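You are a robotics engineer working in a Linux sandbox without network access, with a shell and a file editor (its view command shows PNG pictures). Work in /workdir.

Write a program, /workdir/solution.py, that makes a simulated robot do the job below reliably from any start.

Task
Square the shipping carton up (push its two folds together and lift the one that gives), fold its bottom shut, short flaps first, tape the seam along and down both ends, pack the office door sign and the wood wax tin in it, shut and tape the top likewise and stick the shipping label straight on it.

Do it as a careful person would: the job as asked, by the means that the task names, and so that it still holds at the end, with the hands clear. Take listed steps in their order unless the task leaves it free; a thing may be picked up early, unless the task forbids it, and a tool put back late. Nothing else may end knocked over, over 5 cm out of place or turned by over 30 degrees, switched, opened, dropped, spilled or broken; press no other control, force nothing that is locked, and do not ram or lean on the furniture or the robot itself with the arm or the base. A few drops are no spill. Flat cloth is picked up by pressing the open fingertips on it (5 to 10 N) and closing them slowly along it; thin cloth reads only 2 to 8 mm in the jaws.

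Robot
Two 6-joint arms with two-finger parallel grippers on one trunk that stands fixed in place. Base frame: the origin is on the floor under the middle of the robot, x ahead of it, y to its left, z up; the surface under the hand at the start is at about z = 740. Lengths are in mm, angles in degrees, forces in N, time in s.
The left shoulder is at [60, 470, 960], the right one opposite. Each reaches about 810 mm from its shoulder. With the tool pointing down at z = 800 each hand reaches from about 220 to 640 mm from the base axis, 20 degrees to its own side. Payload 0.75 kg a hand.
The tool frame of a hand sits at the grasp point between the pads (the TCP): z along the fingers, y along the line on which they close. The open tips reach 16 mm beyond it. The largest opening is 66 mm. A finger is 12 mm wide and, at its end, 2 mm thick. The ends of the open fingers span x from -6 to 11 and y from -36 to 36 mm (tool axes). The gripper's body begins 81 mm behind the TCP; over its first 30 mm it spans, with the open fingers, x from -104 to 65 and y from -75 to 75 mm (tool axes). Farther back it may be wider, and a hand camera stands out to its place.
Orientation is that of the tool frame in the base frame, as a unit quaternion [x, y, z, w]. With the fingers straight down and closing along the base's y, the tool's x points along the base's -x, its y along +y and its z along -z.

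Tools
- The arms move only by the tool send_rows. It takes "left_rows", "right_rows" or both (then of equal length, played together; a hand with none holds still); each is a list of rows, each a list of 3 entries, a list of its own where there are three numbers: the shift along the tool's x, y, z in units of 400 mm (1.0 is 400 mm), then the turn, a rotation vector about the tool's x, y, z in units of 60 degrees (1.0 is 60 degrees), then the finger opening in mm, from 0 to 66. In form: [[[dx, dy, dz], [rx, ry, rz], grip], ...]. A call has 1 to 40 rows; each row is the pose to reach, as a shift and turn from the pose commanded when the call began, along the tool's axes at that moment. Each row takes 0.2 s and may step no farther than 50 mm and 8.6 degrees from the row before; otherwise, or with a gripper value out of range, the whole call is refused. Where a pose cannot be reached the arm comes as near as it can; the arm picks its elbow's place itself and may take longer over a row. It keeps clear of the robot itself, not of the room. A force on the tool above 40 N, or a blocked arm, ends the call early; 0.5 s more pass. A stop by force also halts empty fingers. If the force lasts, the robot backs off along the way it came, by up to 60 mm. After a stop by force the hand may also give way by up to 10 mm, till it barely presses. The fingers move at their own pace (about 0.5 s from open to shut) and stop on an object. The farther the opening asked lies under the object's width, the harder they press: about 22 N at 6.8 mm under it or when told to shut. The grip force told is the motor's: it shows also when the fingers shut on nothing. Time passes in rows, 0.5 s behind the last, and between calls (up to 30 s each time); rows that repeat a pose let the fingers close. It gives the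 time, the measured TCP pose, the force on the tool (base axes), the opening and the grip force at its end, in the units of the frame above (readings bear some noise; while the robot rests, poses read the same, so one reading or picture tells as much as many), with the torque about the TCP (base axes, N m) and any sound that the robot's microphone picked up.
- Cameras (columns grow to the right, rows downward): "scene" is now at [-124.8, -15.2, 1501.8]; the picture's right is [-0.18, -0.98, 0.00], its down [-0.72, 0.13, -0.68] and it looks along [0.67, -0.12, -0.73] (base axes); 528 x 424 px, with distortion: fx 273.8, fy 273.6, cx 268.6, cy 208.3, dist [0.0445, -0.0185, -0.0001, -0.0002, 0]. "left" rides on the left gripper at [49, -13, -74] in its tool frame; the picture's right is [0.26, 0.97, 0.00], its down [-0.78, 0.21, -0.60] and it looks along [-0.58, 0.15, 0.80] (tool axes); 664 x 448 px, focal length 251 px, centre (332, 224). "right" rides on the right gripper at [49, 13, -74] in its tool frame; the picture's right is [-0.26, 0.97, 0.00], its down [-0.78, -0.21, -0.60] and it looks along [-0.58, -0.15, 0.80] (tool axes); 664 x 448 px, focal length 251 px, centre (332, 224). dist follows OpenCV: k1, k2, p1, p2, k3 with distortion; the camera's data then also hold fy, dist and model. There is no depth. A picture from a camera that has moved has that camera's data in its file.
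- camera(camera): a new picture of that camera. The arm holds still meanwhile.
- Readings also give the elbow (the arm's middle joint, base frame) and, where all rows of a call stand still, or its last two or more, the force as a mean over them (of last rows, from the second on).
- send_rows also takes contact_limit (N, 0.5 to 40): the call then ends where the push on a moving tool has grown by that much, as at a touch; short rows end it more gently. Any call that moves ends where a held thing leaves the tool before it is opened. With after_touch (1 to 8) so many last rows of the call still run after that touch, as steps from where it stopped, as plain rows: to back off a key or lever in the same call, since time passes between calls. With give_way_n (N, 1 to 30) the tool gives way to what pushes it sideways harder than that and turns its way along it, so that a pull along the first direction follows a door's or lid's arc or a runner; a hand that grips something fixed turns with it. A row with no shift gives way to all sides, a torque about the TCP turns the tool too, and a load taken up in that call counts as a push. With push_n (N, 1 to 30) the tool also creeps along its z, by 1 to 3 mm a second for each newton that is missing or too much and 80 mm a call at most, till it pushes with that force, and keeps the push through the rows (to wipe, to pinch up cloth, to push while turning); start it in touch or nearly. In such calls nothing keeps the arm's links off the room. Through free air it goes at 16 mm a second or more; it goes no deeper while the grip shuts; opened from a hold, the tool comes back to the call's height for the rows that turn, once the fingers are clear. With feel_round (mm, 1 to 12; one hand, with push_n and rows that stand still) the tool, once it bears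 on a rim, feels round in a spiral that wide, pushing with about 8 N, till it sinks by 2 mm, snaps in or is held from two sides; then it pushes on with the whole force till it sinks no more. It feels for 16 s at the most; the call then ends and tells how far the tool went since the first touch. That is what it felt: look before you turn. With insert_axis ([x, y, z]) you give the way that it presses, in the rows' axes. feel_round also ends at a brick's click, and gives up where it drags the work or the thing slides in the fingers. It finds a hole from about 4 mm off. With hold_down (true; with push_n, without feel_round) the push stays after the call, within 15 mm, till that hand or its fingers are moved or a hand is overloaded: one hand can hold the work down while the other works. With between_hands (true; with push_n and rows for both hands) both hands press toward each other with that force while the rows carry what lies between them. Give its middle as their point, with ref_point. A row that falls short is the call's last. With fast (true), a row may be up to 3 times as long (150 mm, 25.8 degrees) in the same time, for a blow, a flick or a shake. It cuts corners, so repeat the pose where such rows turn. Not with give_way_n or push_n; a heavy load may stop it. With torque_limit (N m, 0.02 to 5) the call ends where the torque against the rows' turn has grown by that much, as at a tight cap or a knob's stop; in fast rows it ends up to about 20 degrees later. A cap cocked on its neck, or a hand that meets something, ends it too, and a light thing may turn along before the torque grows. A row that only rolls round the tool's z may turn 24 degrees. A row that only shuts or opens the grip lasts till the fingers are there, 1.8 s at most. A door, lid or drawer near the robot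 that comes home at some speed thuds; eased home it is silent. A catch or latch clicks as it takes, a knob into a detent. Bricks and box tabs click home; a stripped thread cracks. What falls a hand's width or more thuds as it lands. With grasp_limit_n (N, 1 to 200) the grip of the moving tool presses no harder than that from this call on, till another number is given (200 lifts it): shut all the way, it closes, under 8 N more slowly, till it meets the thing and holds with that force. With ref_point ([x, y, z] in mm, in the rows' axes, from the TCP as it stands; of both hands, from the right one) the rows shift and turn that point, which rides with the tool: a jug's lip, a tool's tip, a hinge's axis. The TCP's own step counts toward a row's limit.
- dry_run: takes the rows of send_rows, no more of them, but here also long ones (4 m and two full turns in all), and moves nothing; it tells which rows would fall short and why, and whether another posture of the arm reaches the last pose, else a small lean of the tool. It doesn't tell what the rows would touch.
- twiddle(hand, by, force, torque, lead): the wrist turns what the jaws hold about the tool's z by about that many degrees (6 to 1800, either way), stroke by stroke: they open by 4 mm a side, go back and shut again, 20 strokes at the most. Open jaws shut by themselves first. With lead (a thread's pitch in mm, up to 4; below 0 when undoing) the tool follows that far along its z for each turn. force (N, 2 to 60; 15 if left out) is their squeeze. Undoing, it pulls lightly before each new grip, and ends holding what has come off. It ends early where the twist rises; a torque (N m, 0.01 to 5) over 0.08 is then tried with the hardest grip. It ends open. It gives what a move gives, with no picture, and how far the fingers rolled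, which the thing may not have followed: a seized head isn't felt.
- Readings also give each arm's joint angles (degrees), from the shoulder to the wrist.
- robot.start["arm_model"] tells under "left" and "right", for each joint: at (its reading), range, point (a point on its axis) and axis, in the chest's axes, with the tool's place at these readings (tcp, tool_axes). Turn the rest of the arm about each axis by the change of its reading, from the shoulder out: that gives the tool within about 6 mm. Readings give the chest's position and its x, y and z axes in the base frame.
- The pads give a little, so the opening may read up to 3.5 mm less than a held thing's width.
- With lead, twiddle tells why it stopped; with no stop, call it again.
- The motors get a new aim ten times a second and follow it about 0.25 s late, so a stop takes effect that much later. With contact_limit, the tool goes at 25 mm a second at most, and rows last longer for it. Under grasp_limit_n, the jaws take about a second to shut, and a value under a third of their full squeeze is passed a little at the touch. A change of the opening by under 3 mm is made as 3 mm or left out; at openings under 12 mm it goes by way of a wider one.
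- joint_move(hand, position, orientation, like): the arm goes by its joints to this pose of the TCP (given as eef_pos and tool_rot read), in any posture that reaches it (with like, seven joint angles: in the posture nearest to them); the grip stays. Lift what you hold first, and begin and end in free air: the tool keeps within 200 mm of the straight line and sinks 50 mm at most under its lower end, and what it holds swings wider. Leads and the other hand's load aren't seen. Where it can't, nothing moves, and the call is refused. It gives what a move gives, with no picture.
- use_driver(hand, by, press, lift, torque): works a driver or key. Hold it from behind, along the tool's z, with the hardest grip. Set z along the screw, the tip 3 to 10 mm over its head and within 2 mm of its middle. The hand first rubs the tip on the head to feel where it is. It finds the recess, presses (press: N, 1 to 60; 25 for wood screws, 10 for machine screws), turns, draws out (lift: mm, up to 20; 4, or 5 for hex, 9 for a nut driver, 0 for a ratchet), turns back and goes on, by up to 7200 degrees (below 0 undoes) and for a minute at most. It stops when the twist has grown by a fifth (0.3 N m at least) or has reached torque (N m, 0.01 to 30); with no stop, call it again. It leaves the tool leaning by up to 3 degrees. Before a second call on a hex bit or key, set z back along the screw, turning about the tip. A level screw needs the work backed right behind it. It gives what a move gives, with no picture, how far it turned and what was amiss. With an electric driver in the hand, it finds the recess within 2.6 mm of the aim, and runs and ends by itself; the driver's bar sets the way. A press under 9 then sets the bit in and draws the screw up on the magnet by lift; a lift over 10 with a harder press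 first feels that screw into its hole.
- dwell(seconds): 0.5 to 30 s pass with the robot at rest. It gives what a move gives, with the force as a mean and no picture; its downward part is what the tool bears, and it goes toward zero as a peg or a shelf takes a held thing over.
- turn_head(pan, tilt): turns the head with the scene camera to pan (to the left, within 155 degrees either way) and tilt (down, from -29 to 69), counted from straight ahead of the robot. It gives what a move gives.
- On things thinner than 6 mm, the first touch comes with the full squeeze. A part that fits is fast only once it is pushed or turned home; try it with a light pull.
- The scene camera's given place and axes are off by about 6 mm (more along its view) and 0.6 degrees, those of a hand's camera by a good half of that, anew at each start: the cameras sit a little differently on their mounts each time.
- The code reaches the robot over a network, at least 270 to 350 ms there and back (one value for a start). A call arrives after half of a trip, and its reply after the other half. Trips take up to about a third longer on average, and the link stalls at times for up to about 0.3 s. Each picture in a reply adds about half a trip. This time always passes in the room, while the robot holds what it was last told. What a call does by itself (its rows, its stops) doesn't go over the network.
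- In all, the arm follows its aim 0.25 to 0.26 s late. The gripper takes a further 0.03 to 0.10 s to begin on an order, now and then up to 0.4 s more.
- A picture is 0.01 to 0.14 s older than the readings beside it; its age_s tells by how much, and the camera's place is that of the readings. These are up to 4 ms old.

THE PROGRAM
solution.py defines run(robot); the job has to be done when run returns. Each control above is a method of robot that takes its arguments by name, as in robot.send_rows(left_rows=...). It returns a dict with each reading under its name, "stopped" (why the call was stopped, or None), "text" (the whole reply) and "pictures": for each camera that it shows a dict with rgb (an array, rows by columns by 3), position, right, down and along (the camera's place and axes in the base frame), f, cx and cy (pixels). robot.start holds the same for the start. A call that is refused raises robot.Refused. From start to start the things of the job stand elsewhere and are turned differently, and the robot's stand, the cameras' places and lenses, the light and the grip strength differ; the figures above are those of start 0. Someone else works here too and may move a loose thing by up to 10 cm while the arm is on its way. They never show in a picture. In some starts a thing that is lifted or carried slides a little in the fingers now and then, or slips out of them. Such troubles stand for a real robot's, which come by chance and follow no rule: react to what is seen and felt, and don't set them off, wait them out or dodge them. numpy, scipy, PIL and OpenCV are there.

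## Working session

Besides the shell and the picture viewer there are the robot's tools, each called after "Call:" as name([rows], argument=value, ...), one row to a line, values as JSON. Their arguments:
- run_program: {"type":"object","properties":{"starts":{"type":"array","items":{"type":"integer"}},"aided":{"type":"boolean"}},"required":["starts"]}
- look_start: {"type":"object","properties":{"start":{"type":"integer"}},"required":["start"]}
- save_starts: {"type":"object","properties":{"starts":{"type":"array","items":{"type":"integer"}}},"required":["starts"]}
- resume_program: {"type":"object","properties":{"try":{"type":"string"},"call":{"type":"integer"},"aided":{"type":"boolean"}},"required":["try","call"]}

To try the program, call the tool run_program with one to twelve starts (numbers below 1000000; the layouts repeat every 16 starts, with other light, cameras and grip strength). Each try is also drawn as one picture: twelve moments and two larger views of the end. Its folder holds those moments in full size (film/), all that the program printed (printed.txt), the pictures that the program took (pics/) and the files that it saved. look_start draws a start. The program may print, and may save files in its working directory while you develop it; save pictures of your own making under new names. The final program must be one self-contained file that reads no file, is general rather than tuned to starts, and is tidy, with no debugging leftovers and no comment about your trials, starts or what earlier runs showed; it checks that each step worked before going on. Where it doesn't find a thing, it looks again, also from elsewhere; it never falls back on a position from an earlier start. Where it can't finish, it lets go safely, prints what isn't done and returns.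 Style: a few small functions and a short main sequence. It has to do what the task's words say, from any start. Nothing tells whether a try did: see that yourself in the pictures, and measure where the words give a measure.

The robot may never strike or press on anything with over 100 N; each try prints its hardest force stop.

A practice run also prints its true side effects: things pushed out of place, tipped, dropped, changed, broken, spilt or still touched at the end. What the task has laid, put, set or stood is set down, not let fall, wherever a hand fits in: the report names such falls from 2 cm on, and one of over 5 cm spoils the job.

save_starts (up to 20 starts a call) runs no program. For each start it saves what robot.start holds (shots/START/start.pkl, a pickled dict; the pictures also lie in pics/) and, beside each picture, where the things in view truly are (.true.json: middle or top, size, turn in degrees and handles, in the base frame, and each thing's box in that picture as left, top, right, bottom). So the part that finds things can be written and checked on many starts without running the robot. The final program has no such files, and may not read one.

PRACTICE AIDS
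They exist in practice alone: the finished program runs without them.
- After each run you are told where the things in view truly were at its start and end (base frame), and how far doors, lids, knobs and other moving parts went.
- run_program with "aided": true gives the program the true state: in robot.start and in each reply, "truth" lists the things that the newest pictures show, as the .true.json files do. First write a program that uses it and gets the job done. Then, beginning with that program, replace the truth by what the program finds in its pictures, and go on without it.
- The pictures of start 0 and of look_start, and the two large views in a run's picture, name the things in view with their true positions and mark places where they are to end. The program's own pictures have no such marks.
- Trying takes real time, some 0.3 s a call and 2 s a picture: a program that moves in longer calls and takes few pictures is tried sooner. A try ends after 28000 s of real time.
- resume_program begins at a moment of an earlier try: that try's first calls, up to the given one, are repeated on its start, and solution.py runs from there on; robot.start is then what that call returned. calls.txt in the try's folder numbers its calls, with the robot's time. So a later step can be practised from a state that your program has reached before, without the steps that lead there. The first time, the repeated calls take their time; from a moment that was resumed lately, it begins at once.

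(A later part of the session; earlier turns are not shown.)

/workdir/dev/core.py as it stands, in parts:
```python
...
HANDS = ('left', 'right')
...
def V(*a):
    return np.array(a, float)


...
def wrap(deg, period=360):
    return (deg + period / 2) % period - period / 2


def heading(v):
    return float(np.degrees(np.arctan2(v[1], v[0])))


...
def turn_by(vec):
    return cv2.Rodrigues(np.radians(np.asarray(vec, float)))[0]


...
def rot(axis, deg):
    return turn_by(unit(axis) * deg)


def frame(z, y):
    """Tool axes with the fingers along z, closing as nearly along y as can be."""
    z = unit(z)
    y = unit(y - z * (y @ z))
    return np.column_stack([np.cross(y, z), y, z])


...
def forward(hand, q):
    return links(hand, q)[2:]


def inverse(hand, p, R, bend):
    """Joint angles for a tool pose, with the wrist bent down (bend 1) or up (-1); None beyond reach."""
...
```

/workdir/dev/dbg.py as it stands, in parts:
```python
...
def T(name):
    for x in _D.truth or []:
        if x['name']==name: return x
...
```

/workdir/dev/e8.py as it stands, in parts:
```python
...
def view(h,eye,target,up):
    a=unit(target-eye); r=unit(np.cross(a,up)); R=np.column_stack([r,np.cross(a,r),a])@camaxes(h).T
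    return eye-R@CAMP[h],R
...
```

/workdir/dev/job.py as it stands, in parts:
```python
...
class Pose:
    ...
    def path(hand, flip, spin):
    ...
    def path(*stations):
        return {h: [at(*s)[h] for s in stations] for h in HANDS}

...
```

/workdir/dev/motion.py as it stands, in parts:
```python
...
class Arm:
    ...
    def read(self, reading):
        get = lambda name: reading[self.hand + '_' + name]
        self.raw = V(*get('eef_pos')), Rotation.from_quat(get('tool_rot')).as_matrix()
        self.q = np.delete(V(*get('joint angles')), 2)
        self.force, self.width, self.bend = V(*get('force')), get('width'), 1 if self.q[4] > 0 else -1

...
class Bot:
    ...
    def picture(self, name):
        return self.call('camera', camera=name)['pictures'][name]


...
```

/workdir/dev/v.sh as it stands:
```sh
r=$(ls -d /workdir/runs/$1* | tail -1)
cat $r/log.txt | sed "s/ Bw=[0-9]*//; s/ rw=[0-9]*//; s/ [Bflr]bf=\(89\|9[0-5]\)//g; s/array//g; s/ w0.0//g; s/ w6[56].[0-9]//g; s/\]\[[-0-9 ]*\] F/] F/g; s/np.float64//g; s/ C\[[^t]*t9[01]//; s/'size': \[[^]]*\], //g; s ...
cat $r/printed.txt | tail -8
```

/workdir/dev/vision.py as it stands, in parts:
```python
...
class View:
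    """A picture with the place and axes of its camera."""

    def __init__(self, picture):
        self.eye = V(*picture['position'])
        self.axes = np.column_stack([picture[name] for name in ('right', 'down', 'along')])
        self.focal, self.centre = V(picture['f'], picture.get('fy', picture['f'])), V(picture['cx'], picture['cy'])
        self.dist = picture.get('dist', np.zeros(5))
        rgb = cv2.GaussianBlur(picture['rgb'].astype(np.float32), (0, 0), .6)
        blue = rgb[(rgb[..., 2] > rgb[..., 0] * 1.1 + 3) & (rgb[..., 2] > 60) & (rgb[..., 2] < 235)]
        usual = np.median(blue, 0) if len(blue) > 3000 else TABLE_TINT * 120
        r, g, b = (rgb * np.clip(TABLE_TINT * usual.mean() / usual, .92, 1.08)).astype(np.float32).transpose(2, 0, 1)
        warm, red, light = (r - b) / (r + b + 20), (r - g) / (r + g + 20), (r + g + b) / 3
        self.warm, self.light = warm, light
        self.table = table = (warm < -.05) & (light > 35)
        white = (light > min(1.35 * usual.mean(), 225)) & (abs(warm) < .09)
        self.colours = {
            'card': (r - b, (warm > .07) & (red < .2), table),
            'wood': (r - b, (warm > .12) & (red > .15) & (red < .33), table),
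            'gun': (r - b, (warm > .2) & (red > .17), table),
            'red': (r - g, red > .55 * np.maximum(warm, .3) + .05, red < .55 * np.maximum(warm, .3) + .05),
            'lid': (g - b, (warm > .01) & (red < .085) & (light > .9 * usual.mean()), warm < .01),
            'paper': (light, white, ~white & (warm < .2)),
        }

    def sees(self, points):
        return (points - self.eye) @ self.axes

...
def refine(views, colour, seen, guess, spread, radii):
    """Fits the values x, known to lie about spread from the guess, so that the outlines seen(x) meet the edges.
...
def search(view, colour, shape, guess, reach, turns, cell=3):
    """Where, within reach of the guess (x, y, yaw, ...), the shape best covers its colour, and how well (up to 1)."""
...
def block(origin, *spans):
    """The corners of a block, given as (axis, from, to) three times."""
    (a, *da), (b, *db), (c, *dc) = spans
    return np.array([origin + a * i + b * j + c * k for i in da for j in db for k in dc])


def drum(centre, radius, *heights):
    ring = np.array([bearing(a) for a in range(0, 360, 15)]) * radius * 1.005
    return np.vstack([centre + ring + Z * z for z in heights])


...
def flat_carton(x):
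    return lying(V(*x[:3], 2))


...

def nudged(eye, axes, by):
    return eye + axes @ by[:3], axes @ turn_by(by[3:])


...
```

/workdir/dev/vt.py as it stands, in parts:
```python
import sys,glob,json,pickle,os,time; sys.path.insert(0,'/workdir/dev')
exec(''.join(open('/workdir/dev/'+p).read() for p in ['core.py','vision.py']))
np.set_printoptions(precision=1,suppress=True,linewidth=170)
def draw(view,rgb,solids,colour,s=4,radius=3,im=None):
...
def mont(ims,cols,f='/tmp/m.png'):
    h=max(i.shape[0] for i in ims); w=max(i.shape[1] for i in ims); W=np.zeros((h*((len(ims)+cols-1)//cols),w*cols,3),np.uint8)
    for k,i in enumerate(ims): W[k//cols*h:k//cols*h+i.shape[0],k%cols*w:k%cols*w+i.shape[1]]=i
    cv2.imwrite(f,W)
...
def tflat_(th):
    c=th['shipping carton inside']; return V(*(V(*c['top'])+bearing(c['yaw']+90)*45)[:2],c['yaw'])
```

```bash
cd /workdir; for r in 022 027 028 050 052 058 060; do echo "== $r"; sed -n '/^def run/,/^RESUME/p' runs/${r}_start9/solution.py 2>/dev/null | grep -v ^RESUME | cut -c1-250; done; ls runs/060_start9 | head -30
```

```text
== 022
def run(robot):
    b=begin(robot); known(b,9); edge=235
    g=tpose('red tape gun')
    b.fly(left=(*REST['left'],66),right=(*REST['right'],66)); b.picture('scene')
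    shift(b,'office door sign',Pose(330,310,0),0)
    shift(b,'wood wax tin',Pose(300,400,0),0); b.picture('scene')
    things=np.vstack([g.outline(-154,154,-62,62),tpose('label feeder').outline(-60,60,-83,60)])
    for k in range(3):
        flat=tflat(); room=opening_room(flat,things,edge); P_('flat',flat.o,flat.yaw,room)
        if room>12: break
        goal=opening_place(flat,things,edge); P_('goal',goal.o,goal.yaw,opening_room(goal,things,edge))
        drag(b,flat,goal); b.picture('scene')
    square_up(b,flat); b.picture('scene'); full()
== 027
def run(robot):
    b=begin(robot)
    stand_up(b,Pose(355.5,-99,-92,TABLE+77),13,Pose(345,-60,-45,TABLE+126.5))
    b.picture('scene'); full()

== 028
def run(robot):
    b=begin(robot)
    true_up(b,Pose(352,-62,-45,TABLE+126.5),75.5,Pose(345,-60,-45,TABLE+126.5),160)
    b.picture('scene'); b.call('dwell',seconds=10); b.picture('scene'); full()

== 050
def run(robot):
    b=begin(robot); b.picture('scene'); box=tbox(); P_(box.o,box.yaw)
    for a in b.arms.values(): a.trim[:]=0; a.adopt(a.sent)
    swivel(b,box,-92); b.picture('scene'); box=tbox(near=-90); P_(box.o,box.yaw)
    turn_over(b,box,Pose(365,-70,-90)); b.picture('scene'); full()

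== 052
def run(robot):
    b=begin(robot); b.picture('scene'); tin=V(440,142,763)
    R=frame(-Z-Y,X); R=R if R[2,0]<0 else frame(-Z-Y,-X)
    b.fly(left=(V(380,300,1000),DOWN,66)); b.fly(left=(tin+V(0,90,90),R,66)); b.move(left=(tin+V(0,35,35),)); b.settle('left'); b.move(left=(tin-Z*5,),step=8); b.move(left=(None,None,0),hold=3)
    g=V(330,330,763); b.move(left=[(tin+V(0,40,50),),(g+Z*50,),(g-Z*3,)],step=15); b.move(left=(None,None,66),hold=2); b.move(left=(g+Z*120,)); b.picture('scene')
    box=tbox(847,-90); t=tpose('wood wax tin'); t=Pose(*t.o[:2],-40)
    pack(b,box,t,1,54); b.fly(left=(*REST['left'],66)); b.picture('scene'); box=tbox(847,-90)
    carry(b,box,Pose(345,-80,-40,847)); b.picture('scene'); box=tbox(847,-40); P_(box.o,box.yaw)
    fold_short_flaps(b,box); b.picture('scene'); box=tbox(847,-40); P_(box.o,box.yaw)
    shut_long_flaps(b,box); b.picture('scene'); box=tbox(847,-40); P_(box.o,box.yaw)
    gun=tpose('red tape gun'); take_gun(b,gun); b.picture('scene')
    lay_tape(b,box); return_gun(b,gun); b.fly(left=(*REST['left'],66),right=(*REST['right'],66)); b.picture('scene'); full()

== 058
def run(robot):
    b=begin(robot); box=tbox(847,-40); P_(box.o,box.yaw)
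    shut_long_flaps(b,box); b.fly(right=(V(430,-450,930),DOWN,56)); b.picture('right'); gun=tpose('red tape gun'); take_gun(b,gun);  b.picture('scene'); box=tbox(847,-40); P_(box.o,box.yaw)
    lay_tape(b,box); return_gun(b,gun); b.fly(left=(*REST['left'],66),right=(*REST['right'],66)); b.picture('scene'); full()

== 060
def run(robot):
    b=begin(robot); box=tbox(847,-40); P_(box.o,box.yaw); gun=tpose('red tape gun')
    lay_tape(b,box); return_gun(b,gun); b.fly(left=(*REST['left'],66),right=(*REST['right'],66)); b.picture('scene')
    look(b,'right',box(270,0,90),box(110,0,-40)); b.move(right=(b.right.aim[0]+Z*100,)); b.fly(right=REST['right'])
    L=Pose(546,127,22,815); d=bearing(L.yaw-30); z=d*cos(20)-Z*sin(20); tip=L(-43,14)
    R=max((frame(z,Z*s) for s in (-1,1)),key=lambda R:min(ease('left',[tip_at(tip,R)]),10)); P_(R,ease('left',[tip_at(tip,R)]))
    b.fly(left=tip_at(tip-d*45+Z*90,R,30)); b.move(left=tip_at(tip-d*40,R)); b.settle('left'); b.picture('left')
    b.move(left=tip_at(tip,R),step=8); b.settle('left',tries=2); b.picture('left'); b.move(left=(None,None,0),hold=3); b.picture('left'); b.picture('scene'); P_(T('shipping label'))
    for back,up in ((0,15),(5,40),(30,90)):
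        b.move(left=tip_at(tip-d*back+Z*up,R),step=6); b.picture('left'); b.picture('scene'); P_(T('shipping label'))

calls.txt
film
film.png
log.txt
p387_right.png
p389_right.png
p395_scene.png
p396_right.png
p411_scene.png
p412_right.png
p424_scene.png
p427_right.png
p438_left.png
p442_left.png
p444_left.png
p445_scene.png
p447_left.png
p448_scene.png
p450_left.png
p451_scene.png
p453_left.png
p454_scene.png
pics
pics.pkl
printed.txt
solution.py
states.pkl
```

```bash
cd /workdir; sh dev/v.sh 050 170 | head -40;  sh dev/v.sh 022 170 | tail -45; cat dev/m3.py
```

```text
[331. -65. 921.] -34.0
#227 488s L[198  26 979] e[ -5   5 -17] F[0 4 0] R[ 377 -259 1037] e[-33  -9 -15] F[-3 -2 -1]  Btf=-3
#228 491s L[198  26 980] e[ -5   4 -17] F[-1  3  0] R[ 433 -158  992] e[-26  -7  -4] F[-4 -2 -1]  Btf=-3
#229 493s L[207  20 884] e[ -3   3 -11] F[-1  0  1] R[ 439 -146  893] e[-14   1  -1] F[-1  0  1]  Btf=-3
#230 494s L[208  22 883] e[ -2   5 -11] F[-1  1 -1] R[ 447 -148  893] e[-6 -1 -2] F[-5 -3  0]  Btf=-3
#231 495s L[208  16 890] e[-1 -1 -5] F[-1  1 -1] R[ 453 -147  896] e[1 0 1] F[-4 -2  0]  Btf=-3
#232 501s L[330  58 896] e[-6 -4  2] F[-2  3  1] R[ 334 -195  874] e[  8  -4 -20] F[ 3  2 -1]  Btf=-3
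#233 504s L[333 120 987] e[-5 -8 -7] F[ 0  0 -2] R[ 313 -262  970] e[-11  -4 -24] F[ 2  0 -2]  Btf=-3
[365. -73. 921.] -88.0
#235 511s L[322 106 966] e[-2 -9  6] F[ 0 -1  1] R[ 327 -255  944] e[ -5  -3 -19] F[-2  0  0]  Btf=-3
#236 517s L[354 105 953] e[ -3 -10   6] F[1 0 2] R[ 358 -258  934] e[ -3  -1 -14] F[-2  0  1]  Btf=-3
#237 519s L[358 106 952] e[ -2 -10   6] F[1 0 1] R[ 371 -262  932] e[ -3   0 -13] F[-2  0  0]  Btf=-3
#238 521s L[358  72 863] e[-2 -5  2] F[-2  1  1] R[ 380 -224  850] e[  9  -1 -10] F[-1  0  1]  Btf=-3
#239 522s L[358  73 861] e[-3 -3  1] F[-2  1  3] R[ 374 -222  852] e[ 3  1 -9] F[ 2  1 -3]  Btf=-3
#240 523s L[361  76 861] e[ 0 -1  0] F[-1  0  2] R[ 369 -223  859] e[-2  0 -1] F[ 2  0 -2]  Btf=-3
#241 526s L[361  58 854] e[13 14 -2] F[-5 12  2] R[ 370 -203  859] e[  9 -13   5] F[ -1 -11   3]  Btf=-3
#243 528s L[360  57 907] e[  8  10 -13] F[-1  9 -4] R[ 358 -204  913] e[  1 -16  -5] F[ 2 -9 -3]  Btf=-3
#245 535s L[360  58 912] e[10 11 -6] F[-3 10  1] R[ 355 -203  920] e[  1 -15   4] F[ -1 -10   3]  Btf=-3
#247 541s L[367  58 911] e[15 11 -9] F[ 1 10 -2] R[ 361 -204  914] e[  5 -17  -4] F[  6 -10  -5]  Btf=-3 C[297, -66, 905] y82 t92
#249 544s L[359  58 839] e[ 7 11 -2] F[-4 11  2] R[ 369 -203  841] e[ 12 -15   3] F[  0 -10   0]  Btf=-3 C[297, -69, 832] y86 t92 ltf=9
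#250 547s L[360  59 804] e[ 8 13 -4] F[-6 14  3] R[ 375 -202  811] e[ 18 -14   6] F[ -1 -14   4]  Btf=-3 ltf=9
#252 550s L[366  84 812] e[ 0 -1 -7] F[ 3 -2 -3] R[ 367 -221  818] e[ 1  4 -2] F[ 1  2 -4]  Btf=-3 ltf=9
#253 552s L[370 128 987] e[  2   0 -10] F[-1 -1 -2] R[ 345 -271  992] e[-23  -2  -4] F[ 0  0 -2]  Btf=-3 ltf=9
      {'name': 'shipping carton', 'centre': [301.0, -67.0, 792.0], 'yaw': 85.0, 'tilt': 90, 'foot_top_z': [742.0, 843.0]}
      {'name': 'shipping label', 'centre': [545.0, 128.0, 815.0], 'yaw': -69.0, 'tilt': 0, 'foot_top_z': [814.0, 816.0]}
      {'name': 'shipping carton right top flap', 'centre': [387.0, 41.0, 877.0], 'handles': [[387.0, 41.0, 907.0]], 'axis': [1.0, -0.05, 0.0], 'pivot': [387.0, 41.0, 839.
      {'name': 'shipping carton left top flap', 'centre': [368.0, -176.0, 877.0], 'handles': [[369.0, -171.0, 906.0]], 'axis': [-1.0, 0.05, 0.0], 'pivot': [368.0, -182.0,
      {'name': 'shipping carton left wall', 'centre': [368.0, -182.0, 792.0], 'axis': [0.0, 0.0, -1.0], 'pivot': [443.0, -184.0, 792.0], 'now': 88.0}
      {'name': 'shipping carton right wall', 'centre': [387.0, 41.0, 792.0], 'axis': [0.0, 0.0, -1.0], 'pivot': [312.0, 43.0, 792.0], 'now': 88.0}
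      {'name': 'shipping carton front top flap', 'centre': [301.0, -67.0, 881.0], 'handles': [[302.0, -67.0, 911.0]], 'axis': [0.08, 1.0, 0.0], 'pivot': [301.0, -67.0, 84
      {'name': 'shipping carton back top flap', 'centre': [456.0, -75.0, 881.0], 'handles': [[457.0, -75.0, 911.0]], 'axis': [-0.08, -1.0, 0.0], 'pivot': [454.0, -75.0, 8
      {'name': 'shipping carton left bottom flap', 'centre': [370.0, -144.0, 747.0], 'handles': [[396.0, -115.0, 748.0]], 'axis': [1.0, -0.05, 0.0], 'pivot': [368.0, -182
      {'name': 'shipping carton right bottom flap', 'centre': [385.0, 3.0, 746.0], 'handles': [[359.0, -26.0, 746.0]], 'axis': [-1.0, 0.05, 0.0], 'pivot': [387.0, 41.0, 7
      {'name': 'shipping carton back wall', 'centre': [454.0, -75.0, 792.0], 'axis': [0.0, 0.0, -1.0], 'pivot': [462.0, 35.0, 792.0], 'now': 92.0}
      {'name': 'shipping carton back bottom flap', 'centre': [416.0, -71.0, 742.0], 'handles': [[390.0, -33.0, 742.0]], 'axis': [0.08, 1.0, 0.0], 'pivot': [454.0, -75.0, 
#39 64s R[ 442 -169  768] e[4 2 0] F[0 0 3] STOP row 3 (right hand): the force on the tool changed by as much as  lw=2
#40 68s R[336 -65 768] e[6 0 2] F[ 0 -2  1]  lw=2
#41 69s R[337 -67 827] e[  0  -2 -11] F[ 0  0 -2]  lw=2
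flat [377.  -34.2 740. ] -89.0 -30.53252605905574
goal [330.  10. 740.] -90.0 13.010747628014258
#43 72s R[ 383 -106  815] e[5 3 4] F[1 1 0]  lw=2
#44 75s R[ 385 -104  768] e[6 5 0] F[0 0 3] STOP row 3 (right hand): the force on the tool changed by as much as  lw=2
#45 78s R[338 -62 768] e[8 3 3] F[-2 -4  1]  lw=2
#46 79s R[339 -62 827] e[  1   0 -11] F[ 0  1 -2]  lw=2
flat [374.  -29.8 740. ] -91.0 -34.38376057149053
goal [330.  10. 740.] -90.0 13.010747628014258
#48 82s R[ 379 -100  809] e[ 6  5 -2] F[ 1  3 -1]  lw=2
#49 86s R[382 -97 768] e[9 7 0] F[ 1 -1  2] STOP row 3 (right hand): the force on the tool changed by as much as  lw=2
#50 88s R[341 -59 768] e[11  6  2] F[-2 -4  2]  lw=2
#51 90s R[345 -57 827] e[  4   3 -11] F[ 0 -1 -3]  lw=2
#53 94s L[346 116 840] e[-5  8 -3] F[-2  2  2] R[ 349 -312  834] e[ 5 10 -9] F[ 4  1 -2] w14.4  lw=2
#54 96s L[349 112 778] e[-2  5  1] F[ 0 -1  2] R[ 351 -312  774] e[ 7 10 -6] F[-2  0  2] w14.4  lw=2
#55 97s L[349 112 774] e[-3  4 -3] F[-2  2  1] R[ 344 -318  775] e[ 0  4 -5] F[ 2  1 -3] w14.4  lw=2
#56 99s L[349 111 747] e[-3  4 -2] F[-1  0  2] STOP row 2 (left hand): the force on the tool changed by as much as w lw=2
#57 101s R[ 343 -319  758] e[-1  3  6] F[ 0 -1  2] w13.7 STOP row 2 (right hand): the force on the tool changed by as much as  lw=2
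#58 105s L[363 102 747] e[ 0  1 -2] F[1 2 2] R[ 351 -296  758] e[-8 -9  5] F[ 0 -3  5] w13.3 STOP row 13 (right hand): the force on the tool passed its limit at 4 lw=2
#59 108s R[ 350 -294  781] e[-9 -8  1] F[ 2  2 -4] w13.3  lw=2
#60 111s R[ 345 -284  817] e[ -6 -18  -1] F[ 0 -6 -2] w12.2  lw=9
#61 115s L[360  98 746] e[ 9 10 -1] F[0 3 1] R[ 346 -212  890] e[ -6 -17  -1] F[-2 -4 -1] w12.9  lw=65
#62 118s R[ 346 -156  904] e[ -8 -16   2] F[-3 -4  1] w12.9  lw=90
#63 120s R[ 347 -146  902] e[-7 -6  0] F[-2 -1 12] w14.4  lw=94
#64 127s L[347 287 960] e[-7 -1 -7] F[ 0 -1 -3]  lw=94
#65 130s R[346 -77 871] e[ -9 -12 -11] F[-4 -4  2] w12.9  Btf=-4 ltf=9 lw=128
#66 132s R[348 -28 860] e[-7 -9  6] F[ 0 -1  5] w12.5 STOP row 10 (right hand): the force on the tool passed its limit at 4 Btf=-18 ltf=26 lw=135
#67 135s R[343 -62 878] e[-12  -6   1] F[1 3 1] w13.3  Btf=-6 ltf=11 lw=123
#68 138s R[ 345 -124  902] e[-10  -8   1] F[ 2  3 -1] w12.9  Btf=-6 ltf=10 lw=97
#69 141s R[ 344 -164  903] e[ -9 -10   0] F[ 2  2 -2] w12.9  Btf=-6 ltf=10 lw=84
#70 144s R[ 341 -198  989] e[-12 -11  -3] F[ 0  0 -2] w12.9  Btf=-6 ltf=10 lw=80
      {'name': 'shipping carton', 'centre': [356.0, -86.0, 742.0], 'yaw': -92.0, 'tilt': 0, 'foot_top_z': [740.0, 743.0]}
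      {'name': 'shipping carton inside', 'top': [311.0, -84.0, 818.0], 'yaw': -92.0}
      {'name': 'shipping label', 'centre': [545.0, 128.0, 815.0], 'yaw': -69.0, 'tilt': 0, 'foot_top_z': [814.0, 816.0]}
      {'name': 'shipping carton back wall', 'centre': [355.0, -112.0, 893.0], 'axis': [-1.0, 0.04, 0.0], 'pivot': [350.0, -222.0, 891.0], 'now': 100.0}
      {'name': 'shipping carton back top flap', 'centre': [443.0, -116.0, 897.0], 'handles': [[473.0, -117.0, 900.0]], 'axis': [0.04, 1.0, 0.0], 'pivot': [405.0, -114.0, 
      {'name': 'shipping carton back bottom flap', 'centre': [266.0, -108.0, 893.0], 'handles': [[235.0, -143.0, 893.0]], 'axis': [-0.04, -1.0, 0.0], 'pivot': [304.0, -11
      {'name': 'shipping carton right bottom flap', 'centre': [266.0, -207.0, 817.0], 'handles': [[236.0, -202.0, 793.0]], 'axis': [0.01, 0.17, -0.98], 'pivot': [304.0, -
      {'name': 'shipping carton left wall', 'centre': [360.0, 13.0, 818.0], 'axis': [-1.0, 0.04, 0.0], 'pivot': [359.0, -2.0, 891.0], 'now': 80.0}
      {'name': 'shipping carton left top flap', 'centre': [444.0, 2.0, 817.0], 'handles': [[473.0, -4.0, 816.0]], 'axis': [0.01, 0.17, -0.98], 'pivot': [407.0, 11.0, 818.
      {'name': 'shipping carton left bottom flap', 'centre': [275.0, 16.0, 818.0], 'handles': [[245.0, 13.0, 842.0]], 'axis': [-0.01, -0.17, 0.98], 'pivot': [313.0, 15.0,
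      {'name': 'shipping carton front bottom flap', 'centre': [267.0, -82.0, 742.0], 'handles': [[239.0, -46.0, 742.0]], 'axis': [0.04, 1.0, 0.0], 'pivot': [305.0, -84.0,
      {'name': 'shipping carton front top flap', 'centre': [445.0, -90.0, 742.0], 'handles': [[474.0, -91.0, 742.0]], 'axis': [-0.04, -1.0, 0.0], 'pivot': [406.0, -88.0, 
def run(robot):
    b=begin(robot); rng=np.random.default_rng(2); data=[]; flat=tflat()
    b.fly(left=(*REST['left'],0),right=(*REST['right'],0))
    for h in HANDS:
      a=b.arms[h]
      for k in range(5):
        while 1:
            p=flat(rng.uniform(-90,100) if h=='left' else rng.uniform(-50,220),rng.uniform(-90,90),10); R=turn_by(rng.uniform(-1,1,3)*V(40,40,80))@DOWN
            if ease(h,[tip_at(p,R),tip_at(p+Z*80,R),tip_at(p-Z*30,R)])>12: break
        b.fly(**{h:tip_at(p+Z*70,R)}); rec=[]; side=bearing(rng.uniform(0,360))
        for d in (Z*25,-Z*6,-Z*14,-Z*14+side*12,-Z*14-side*12,-Z*20,-Z*8):
            ok=b.move(**{h:tip_at(p+d,R)},step=10,hold=1)
            rec.append((inverse(h,*a.sent,1),inverse(h,*a.raw,1),a.force,V(*b.reply[h+'_ft_torque'])))
            if not ok: rec.pop(); break
        data.append((h,rec)); b.move(**{h:tip_at(p+Z*80,R)})
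      b.fly(**{h:(*REST[h],0)})
    _pk.dump(data,open('fr.pkl','wb'))
```

```bash
cd /workdir; ZM=.3 CX=360 CY=-80 CZ=830 python3 dev/show.py 060 387,389,396,412,424,427,438,444,453 3 0.75
```

```text
/workdir/runs/060_start9 9
```

View /tmp/m.png

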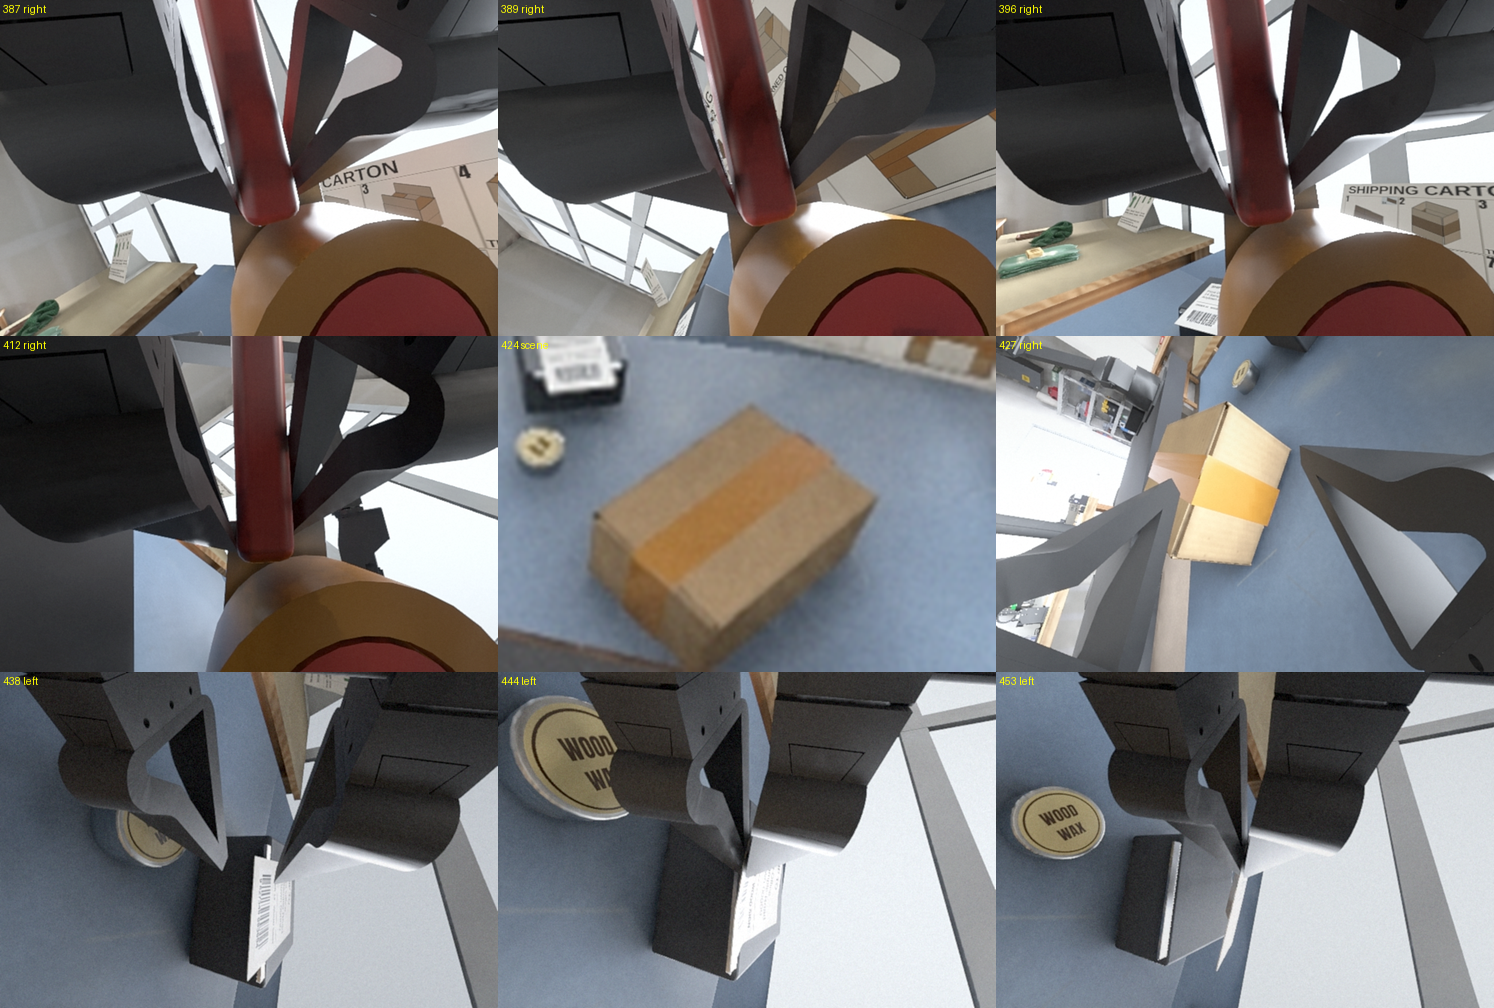

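```bash
cd /workdir/dev; python3 - <<'EOF'
s=open('vision.py').read()
i=s.index('def nudged(')
s=s[:i]+'''def true_camera(view, error):
    """Where a picture was truly taken from, given the camera's error and, for a hand's camera, its arm's."""
    eye, axes = view.given
    if view.name in HANDS:
        (p, R), (p2, R2) = forward(view.name, view.q), forward(view.name, view.q + error[6:12])
        eye, axes = p2 + error[12:] + R2 @ R.T @ (eye - p), R2 @ R.T @ axes
    return eye + axes @ error[:3], axes @ turn_by(error[3:6])


def solve_errors(views, flat):
    """The errors of the cameras and arms that make all views agree on the flat carton, and the edge points met."""
    def errors(x):
        return {'scene': x[3:9], 'left': x[9:24], 'right': x[24:]}

    def seen(x):
        solids, cameras = flat_carton(x), [true_camera(view, errors(x)[view.name]) for view in views]
        return [[(solid - eye) @ axes for solid in solids] for eye, axes in cameras]

    spread = [30, 30, 3, 6, 6, 9, .6, .6, .6] + [3, 3, 4, .4, .4, .4, .6, .4, .4, 2.5, 2.5, 3.5, 4, 4, 3] * 2
    x, counts = refine(views, 'card', seen, np.r_[flat, np.zeros(36)], spread, (50, 35, 20, 10, 5, 3, 2))
    return errors(x), counts
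'''
s=s.replace('''    def __init__(self, picture):
        self.eye = V(*picture['position'])
        self.axes = np.column_stack([picture[name] for name in ('right', 'down', 'along')])
''','''    def __init__(self, picture, name, q, error):
        self.name, self.q = name, q
        self.given = V(*picture['position']), np.column_stack([picture[way] for way in ('right', 'down', 'along')])
        self.eye, self.axes = true_camera(self, error)
''')
open('vision.py','w').write(s)
EOF
cat > c1.py <<'EOF'
from vt import *
ZERO={'scene':np.zeros(6),'left':np.zeros(15),'right':np.zeros(15)}
def load(run,err=ZERO,only=None):
    out=[]
    for n,name,c,arms,truth in pickle.load(open(run+'/pics.pkl','rb')):
        if only and name not in only: continue
        c=dict(c); c['rgb']=cv2.imread(run+'/p%03d_%s.png'%(n,name))[:,:,::-1]
        v=View(c,name,arms[name]['q'] if name in HANDS else None,err[name]); v.rgb=c['rgb']; v.n=n; v.arms=arms; v.th={x['name']:x for x in truth or []}; out.append(v)
    return out
def calib(run):
    vs=load(run)[:18]; m,flat=search(vs[0],'card',flat_carton,V(450,-120,-90),260,range(-60,61,4))
    err,cnt=solve_errors(vs,flat); return err,cnt
if __name__=='__main__':
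  for run in sys.argv[1:]:
    err,cnt=calib(run); print(run,cnt); [print('  ',k,e) for k,e in err.items()]
    pickle.dump(err,open('/tmp/err%s.pkl'%run.split('start')[1],'wb'))
    v=load(run,err,['scene'])[0]
    tp=lambda n,o=0:V(*v.th[n]['centre'][:2],v.th[n]['yaw']+o) if n in v.th else None
    for name,col,shape,guess,reach,turns,true,per in (('flat','card',flat_carton,(450,-120,-90),260,range(-60,61,4),tflat_(v.th),360),('sign','wood',sign_shape,(420,150,0),260,range(0,180,6),tp('office door sign'),180),('tin','lid',tin_shape,(420,150,0),260,[0],tp('wood wax tin'),1),
        ('gun','gun',gun_shape,(480,-520,10),200,range(-50,51,4),tp('red tape gun'),360),('label','paper',label_shape,(580,130,0),140,range(-60,61,5),tp('shipping label',90),360)):
        m,x=search(v,col,shape,V(*guess),reach,turns)
        x,n=refine([v],col,lambda x:[[v.sees(s) for s in shape(x)]],x,(15,15,8),(4,3,2,2))
        if true is not None: e=x-true; e[2]=wrap(e[2],per); print('    ',name,'%.2f'%m,e,n)
EOF
python3 c1.py ../runs/063_start6 ../runs/063_start8 ../runs/063_start12 ../runs/063_start9
```

```text
../runs/063_start6 [107, 99, 67, 159, 119, 120, 111, 115, 123, 143, 94, 121, 121, 92, 169, 172, 82, 107]
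   scene [-2.4  2.6 -5.4  0.7  0.1 -0.4]
   left [-1.9  0.8 -2.  -0.2  0.2  0.2 -0.4 -0.1 -0.   2.3  0.6 -2.9  0.8  2.4 -1.9]
   right [-1.2 -1.8  4.   0.   0.2  0.3 -0.7  0.1 -0.5  2.5  2.6  5.7  0.6 -3.3  0.2]
     flat 0.92 [-3.9 -1.1 -0.4] [107]
     sign 0.78 [ 3.1 -1.4  0.9] [31]
     tin 0.85 [-3.2  1.1 -0. ] [24]
     gun 0.71 [-4.5  1.1  0.4] [61]
     label 0.84 [-1.9  0.3  0.2] [32]
../runs/063_start8 [103, 144, 80, 116, 44, 91, 102, 96, 112, 99, 101, 115, 128, 111, 117, 119, 110, 103]
   scene [ 0.4  1.8 -3.5 -0.1  0.1  0.8]
   left [-1.8 -0.1 -7.4  0.1  0.3  0.2 -0.4 -0.5  0.3  2.2 -2.8  1.  -0.3  0.4 -1.5]
   right [ 0.6 -0.2  2.6 -0.2  0.1  0.1  0.   0.3 -0.  -1.4 -0.9  1.5  1.4 -0.3  2.5]
     flat 0.89 [ 4.  -3.9  0.3] [103]
     sign 0.78 [ 3.5 -2.7  1.5] [30]
     tin 0.85 [ 3.4 -4.   0. ] [24]
     gun 0.77 [ 9.3 -3.4 -0.5] [45]
     label 0.89 [ 4.  -2.5  0.5] [34]
../runs/063_start12 [120, 123, 91, 119, 60, 91, 80, 102, 113, 123, 95, 131, 119, 80, 125, 127, 117, 119]
   scene [ 1.3  2.3  6.   0.1 -0.4 -0.4]
   left [ 0.7 -2.1  1.4 -0.   0.1  0.1 -0.1 -0.2 -0.2 -0.5  0.7 -1.   1.9  1.8 -4.2]
   right [-4.1 -0.1  1.1 -0.   0.   0.2  0.  -0.1 -0.1  2.  -2.3  4.3 -2.1 -1.4  0.4]
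     flat 0.92 [3.8 5.  0.2] [113]
     sign 0.70 [4.6 4.9 0.8] [28]
     tin 0.85 [ 0.4  4.4 -0. ] [24]
     gun 0.74 [8.3 7.  0.3] [43]
     label 0.77 [0.4 5.6 0.4] [35]
../runs/063_start9 [112, 139, 68, 114, 47, 119, 113, 93, 124, 142, 112, 114, 142, 103, 95, 117, 145, 112]
   scene [ 1.5  2.4 -2.   0.2  0.   0. ]
   left [-0.2  0.8 -9.   0.   0.3  0.1  0.8 -0.2  0.  -3.   0.6  3.3 -1.6  1.2 -3.3]
   right [ 2.7  2.2  4.6  0.1  0.3  0.2 -0.1 -0.1 -0.5  1.4  2.2 -0.7  2.6 -0.2 -1.2]
     flat 0.92 [-1.8  2.  -0.1] [111]
     sign 0.76 [-2.3  3.5  0.4] [30]
     tin 0.88 [-2.   3.9 -0. ] [24]
     gun 0.71 [2.6 3.3 0. ] [39]
     label 0.88 [-2.   3.6  0. ] [30]
```

```bash
cd /workdir/dev; cat > c5.py <<'EOF'
from c1 import *
err=pickle.load(open('/tmp/err9.pkl','rb')); ims=[]; rng=np.random.default_rng(0)
def tb(th):
    W={n:th.get('shipping carton'+n) for n in ('',' back wall',' left wall',' right wall')}
    a,b=(W[''],W[' back wall']) if W[''] and W[' back wall'] else (W[' left wall'],W[' right wall'])
    if not(a and b): return
    o=(V(*a['centre'])+V(*b['centre']))/2; yaw=W['']['yaw'] if W[''] else heading(V(*a['centre'])-V(*b['centre']))
    return o,-60+wrap(yaw+60,180)
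for run,sel in (('022',[-1]),('027',[-1]),('028',[-1]),('030',[-1]),('031',[-1]),('045',[-1]),('050',[0,1,-1]),('051',None),('052',[0,1,-3]),('056',[-1]),('060',[-4])):
    vs=load('../runs/%s_start9'%run,err,['scene'])
    for v in (vs[i] for i in sel or [-1]):
        t=tb(v.th)
        if t is None: print(run,v.n,'no truth'); continue
        o,yaw=t; fl={k[16:]:round(x['now']) for k,x in v.th.items() if 'now' in x and ('wall' in k or abs(x['now'])>2)}
        best=[]
        if run=='022':
            for sh in (60,75,90): m,x=search(v,'card',lying,V(350,-60,-90,sh),120,range(-20,21,4)); best.append((m,np.r_[x,np.zeros(8)],lying,[15,15,6,12]+[6]*8))
        else:
            sh,n=(inverted,8) if o[2]>830 else (upright,4)
            for up in ([0]*4,[0,90,0,90],[-40,90,-40,90],[-30,0,-30,0],[90]*4):
                m,x=search(v,'card',sh,V(380,-80,-60,90,*up,0,0,0,0)[:4+n],150,range(-48,49,4)); best.append((m,x,sh,[15,15,6,8]+[12]*4+[5]*(n-4)))
        m,x,sh,sp=max(best,key=lambda b:b[0])
        x,c=refine([v],'card',lambda x:[[v.sees(s) for s in sh(x)]],x,sp,(6,4,3,2,2))
        print(run,v.n,np.round([b[0] for b in best],2).tolist(),'err',x[:2]-o[:2],'%.1f'%(x[2]-yaw),x[3:].round(),c,'\n      ',fl)
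        ims.append(draw(v,v.rgb,sh(x),'card',s=300))
mont(ims,5)
EOF
python3 c5.py
```

```text
022 72 [0.69, 0.84, 0.82] err [ 2.3 14.8] -0.8 [81.  0. -2.  0.  0. -0. -0. -3.  3.] [77] 
       {'back wall': 100, 'back top flap': -6, 'left wall': 80, 'left top flap': 10}
027 88 [0.65, 0.67, 0.57, 0.53, 0.69] err [47.7 11.6] -38.8 [89. 90. 90. 90. 90.  0. -1.  0.  1.] [35] 
       {'back wall': 104, 'right wall': 76, 'left wall': 76, 'back top flap': -5, 'left top flap': 10}
028 106 [0.74, 0.66, 0.62, 0.62, 0.71] err [-3.9  3. ] 0.6 [87. -0.  1.  0. -0. -4.  3. -1.  1.] [80] 
       {'left wall': 87, 'right wall': 87, 'back wall': 93, 'left top flap': 9, 'back top flap': -5}
030 147 [0.48, 0.6, 0.51, 0.43, 0.67] err [-4.2  3.1] 0.7 [91. 90. 90. 90. 90. -4.  0. -0.  2.] [55] 
       {'left bottom flap': 95, 'right bottom flap': 89, 'left wall': 92, 'right wall': 92, 'back wall': 88, 'left top flap': 9, 'back top flap': -6}
031 163 [0.51, 0.57, 0.41, 0.37, 0.77] err [-2.9  2.8] 0.7 [87. 90. 90. 90. 90. -0.  0. -1.  1.] [80] 
       {'right bottom flap': 90, 'front bottom flap': 81, 'back bottom flap': 87, 'right wall': 88, 'left bottom flap': 95, 'back wall': 92, 'front top flap': -3, 'left wall': 88, 'left top flap': 9}
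045 225 [0.57, 0.64, 0.43, 0.37, 0.86] err [-3.1  2.8] -0.2 [87. 90. 90. 90. 90. -2.  0.  0.  1.] [84] 
       {'back wall': 92, 'back bottom flap': 90, 'left bottom flap': 95, 'left wall': 88, 'back top flap': -3, 'right bottom flap': 90, 'left top flap': 9, 'front bottom flap': 90, 'right wall': 88}
050 226 no truth
050 234 no truth
050 254 [0.85, 0.88, 0.79, 0.79, 0.81] err [-0.8 -2.6] 0.3 [88.  0. 90. -2. 90.] [72] 
       {'left top flap': 9, 'left wall': 88, 'right wall': 88, 'back top flap': -3, 'left bottom flap': 92, 'right bottom flap': 90, 'back wall': 92, 'back bottom flap': 90}
051 320 [0.8, 0.8, 0.72, 0.73, 0.76] err [1.1 2.4] -0.4 [ 91.  -0.   6.  -4. -11.] [68] 
       {'right top flap': -11, 'back top flap': -7, 'front top flap': -12, 'right wall': 90, 'back wall': 90, 'left top flap': 7, 'right bottom flap': 90, 'back bottom flap': 90, 'front bottom flap': 90, 'left wall': 90, 'left bottom flap': 90}
052 301 [0.78, 0.8, 0.8, 0.78, 0.79] err [-0.2  2.4] -0.0 [ 91.  -7.  90. -19.  90.] [68] 
       {'back top flap': -22, 'front top flap': -12, 'left top flap': 7, 'back wall': 92, 'left wall': 88, 'right wall': 88, 'back bottom flap': 90, 'left bottom flap': 90, 'right bottom flap': 90}
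052 313 [0.79, 0.81, 0.83, 0.81, 0.79] err [-1.   2.7] -0.3 [ 91. -40.  90. -22.  90.] [72] 
       {'right wall': 88, 'right bottom flap': 90, 'front top flap': -12, 'left top flap': 7, 'back top flap': -22, 'back wall': 92, 'back bottom flap': 90, 'left wall': 88, 'left bottom flap': 90}
052 362 [0.52, 0.64, 0.45, 0.38, 0.78] err [-0.2  3. ] 0.4 [90. 90. 90. 90. 90.] [58] 
       {'front top flap': 25, 'back top flap': 18, 'left top flap': 84, 'right top flap': 82, 'back wall': 91, 'front bottom flap': 90, 'left wall': 89, 'right wall': 89, 'back bottom flap': 90, 'left bottom flap': 90, 'right bottom flap': 90}
056 371 [0.45, 0.56, 0.3, 0.28, 0.68] err [-3.7  4.2] -0.5 [92. 90. 90. 90. 90.] [63] 
       {'right top flap': 91, 'right wall': 88, 'front top flap': 90, 'back top flap': 90, 'right bottom flap': 90, 'back wall': 92, 'left top flap': 92, 'front bottom flap': 90, 'back bottom flap': 90, 'left wall': 88, 'left bottom flap': 90}
060 445 [0.57, 0.66, 0.41, 0.38, 0.87] err [-2.3  3.2] 0.2 [91. 90. 90. 90. 90.] [80] 
       {'back wall': 92, 'back top flap': 90, 'right top flap': 90, 'left top flap': 92, 'right wall': 88, 'left wall': 88, 'front top flap': 90}
```

View /tmp/m.png

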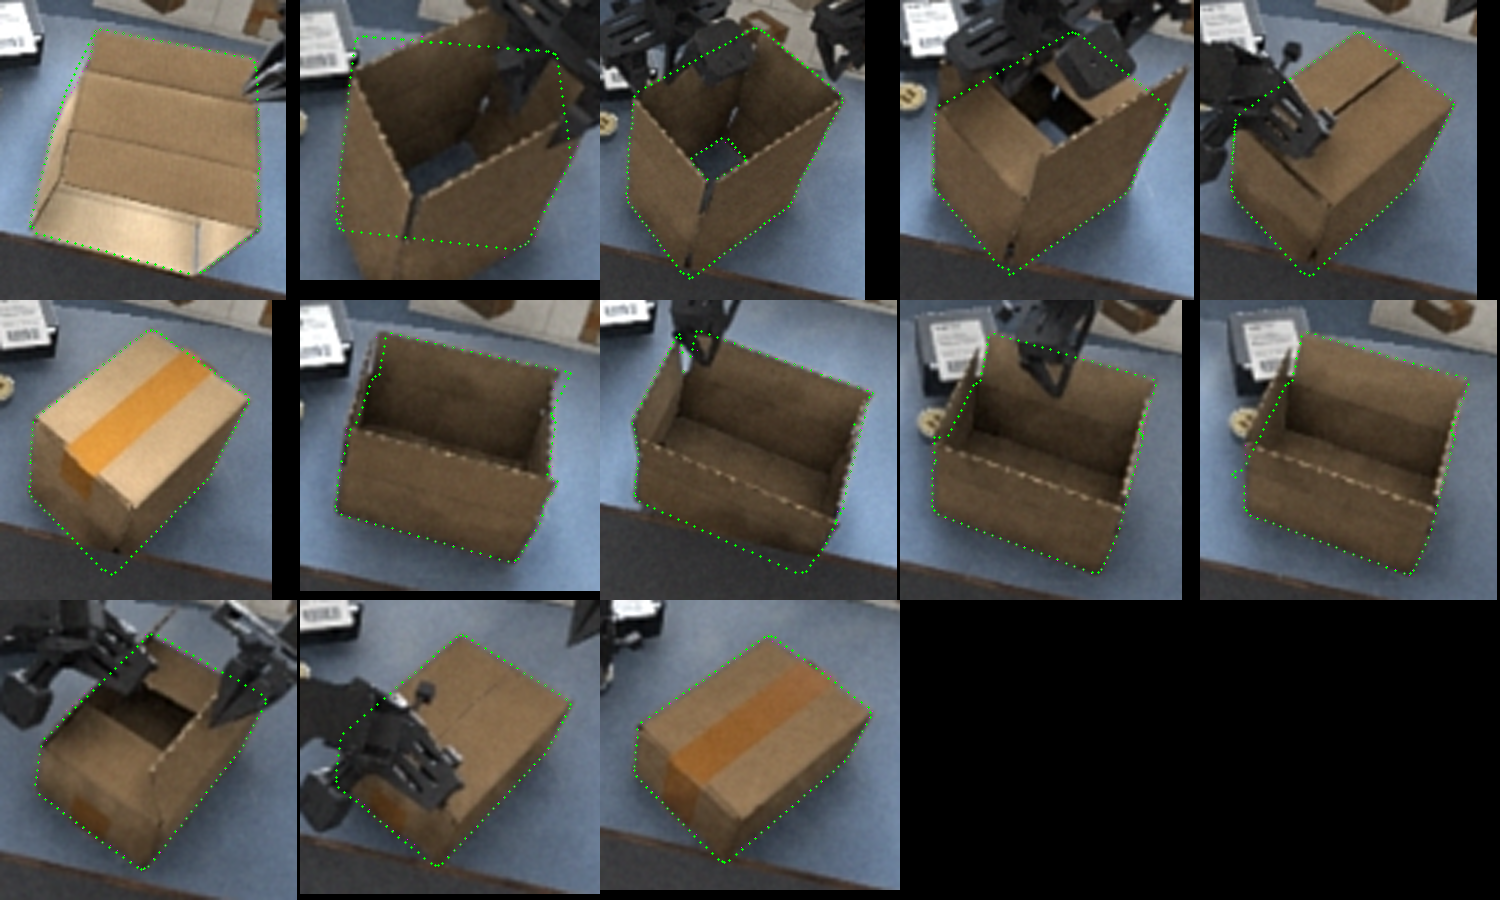

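```bash
cd /workdir/dev; cat > c6.py <<'EOF'
from c1 import *
err=pickle.load(open('/tmp/err9.pkl','rb')); ims=[]; D=[]
def tool(v):
    a=v.arms['right']; e=err['right']; p,R=forward('right',inverse('right',*a['raw'],1 if a['q'][4]>0 else -1)+e[6:12]); return p+e[12:],R
def gun_parts(y):
    r,top,h0,h1,z0,z1,end=y
    return [drum(V(35,7.5,0),r,top),block(0,(X,-150,end),(Y,h0,h1),(Z,z0,z1))]
def held(parts,x,p,R):
    A=rot(Y,-x[0])@frame(-Z,-Y); pt=V(x[1],-17+(x[3] if len(x)>3 else 0),x[2])
    return [p+(s-pt)@A@R.T for s in parts]
for run in ('043','045','052','058','059','060'):
    for v in load('../runs/%s_start9'%run,err,['right']):
        g=v.th.get('red tape gun')
        if not g or 'handles' not in g or not 10<v.arms['right']['width']<26: continue
        p,R=tool(v); C=R.T@(V(*g['centre'])+V(-2,2.5,0)-p); H=R.T@(V(*g['handles'][0])+V(-2,2.5,0)-p); d=C-H
        pitch=np.degrees(np.arctan2(d[2],d[0])); A=rot(Y,-pitch)@frame(-Z,-Y); q=-(A@C); D.append((v,p,R,V(pitch,q[0],q[2],q[1]+17),run))
print(len(D))
y0=V(33,25,-28,-6,-17,17,-28)
sub=D[::2]
y,c=refine([d[0] for d in sub],'red',lambda y:[[v.sees(s) for s in held(gun_parts(y),t[:3],p,R)] for v,p,R,t,_ in sub],y0,[5]*7,(30,20,10,5,3)); print(y,c)
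for v,p,R,t,run in D:
    x,c=refine([v],'red',lambda x:[[v.sees(s) for s in held(gun_parts(y),x,p,R)]],V(40,-43.4,-4,0),(12,8,8,2),(60,40,25,12,6,3))
    print(run,v.n,t,x-t,c); ims.append(draw(v,v.rgb,held(gun_parts(y),x,p,R),'red',s=330))
mont(ims[::3],5)
EOF
python3 c6.py; python3 -c "
import json
for x in json.load(open('/workdir/shots/9/pics/000_scene.true.json'))['things']:
    if 'carton' not in x['name']: print(x)"
```

```text
8
[ 39.5  25.6 -24.8  -6.4 -15.6  13.3 -24.2] [36, 11, 27, 12]
058 387 [ 39.8 -42.6  -1.4  -3.8] [-3.  -1.2  2.3  3.7] [44]
058 389 [ 39.8 -41.2  -2.   -3.3] [ 2.4  0.5 -1.8  3.1] [69]
058 396 [ 39.6 -44.3  -1.1  -0.5] [-7.6  0.4 -4.3  2.1] [17]
058 412 [ 37.3 -45.7  -0.    1.3] [ 2.   1.5 -1.6  1.3] [8]
060 387 [ 33.8 -40.8  -0.5  -4.2] [ 3.1  2.1 -4.8  5.6] [40]
060 389 [ 33.7 -38.6  -0.9  -3.2] [ 3.  -1.8 -2.4  2.4] [78]
060 396 [ 33.6 -41.8   0.2  -0.4] [ 8.8 -4.  -3.7  0.2] [26]
060 412 [ 30.5 -44.1   1.5   2.3] [ 18.8 -13.4  -6.6  -1.9] [12]
{'name': 'office door sign', 'centre': [335.0, 72.0, 752.0], 'size': [150.0, 45.0, 24.0], 'yaw': 10.0, 'tilt': 0, 'foot_top_z': [740.0, 764.0], 'box': [274, 220, 287, 254]}
{'name': 'wood wax tin', 'centre': [390.0, 204.0, 753.0], 'size': [54.0, 54.0, 26.0], 'yaw': 66.0, 'tilt': 0, 'foot_top_z': [740.0, 766.0], 'box': [247, 212, 259, 226]}
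{'name': 'shipping label', 'centre': [545.0, 128.0, 815.0], 'size': [76.0, 114.0, 0.0], 'yaw': -69.0, 'tilt': 0, 'foot_top_z': [814.0, 816.0], 'box': [269, 178, 289, 198]}
{'name': 'label feeder', 'centre': [569.0, 138.0, 777.0], 'size': [120.0, 118.0, 75.0], 'yaw': -69.0, 'tilt': 0, 'foot_top_z': [740.0, 815.0], 'box': [263, 173, 293, 203]}
{'name': 'red tape gun', 'centre': [476.0, -457.0, 769.0], 'size': [307.0, 125.0, 58.0], 'yaw': 11.0, 'tilt': 0, 'foot_top_z': [740.0, 798.0], 'handles': [[388.0, -492.0, 769.0]], 'box': [396, 198, 447, 269]}
```

View /tmp/m.png

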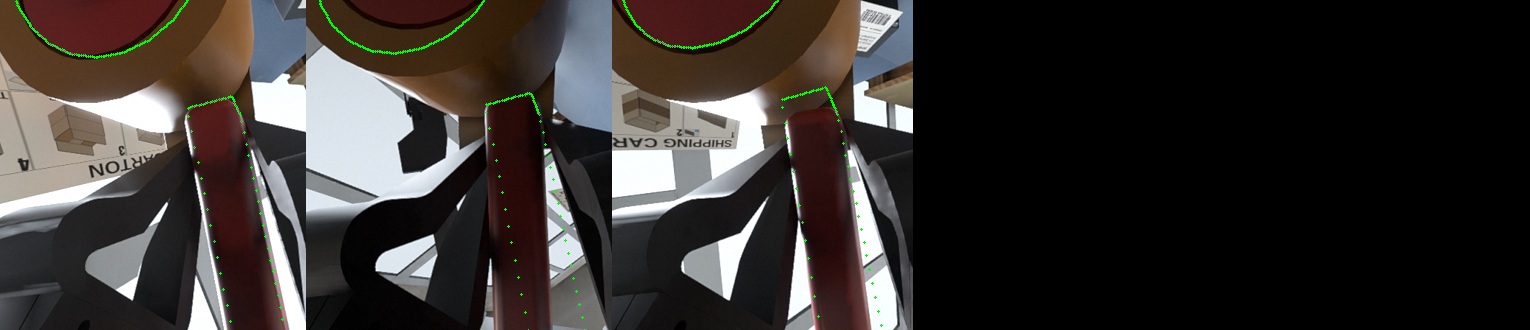

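```bash
cd /workdir/dev; cat > /tmp/a.py <<'EOF'
import sys; sys.path.insert(0,'/workdir/dev')
from c1 import *
err=pickle.load(open('/tmp/err9.pkl','rb')); ims=[]
vs=load('../runs/058_start9',err,['right']); print([v.n for v in vs])
for v in (vs[0],vs[1],vs[-1]):
    rgb=v.rgb.astype(float); r,g,b=cv2.GaussianBlur(rgb,(0,0),.8).transpose(2,0,1)
    ims.append((255*(rgb[...,::-1]/255)**.7).astype(np.uint8))
    ims.append(cv2.applyColorMap(np.clip(((r-g)-(g-b))/(r+g+20)*300+128,0,255).astype(np.uint8),cv2.COLORMAP_JET))
mont(ims,2)
EOF
python3 /tmp/a.py
```

```text
[373, 387, 389, 396, 412]
```

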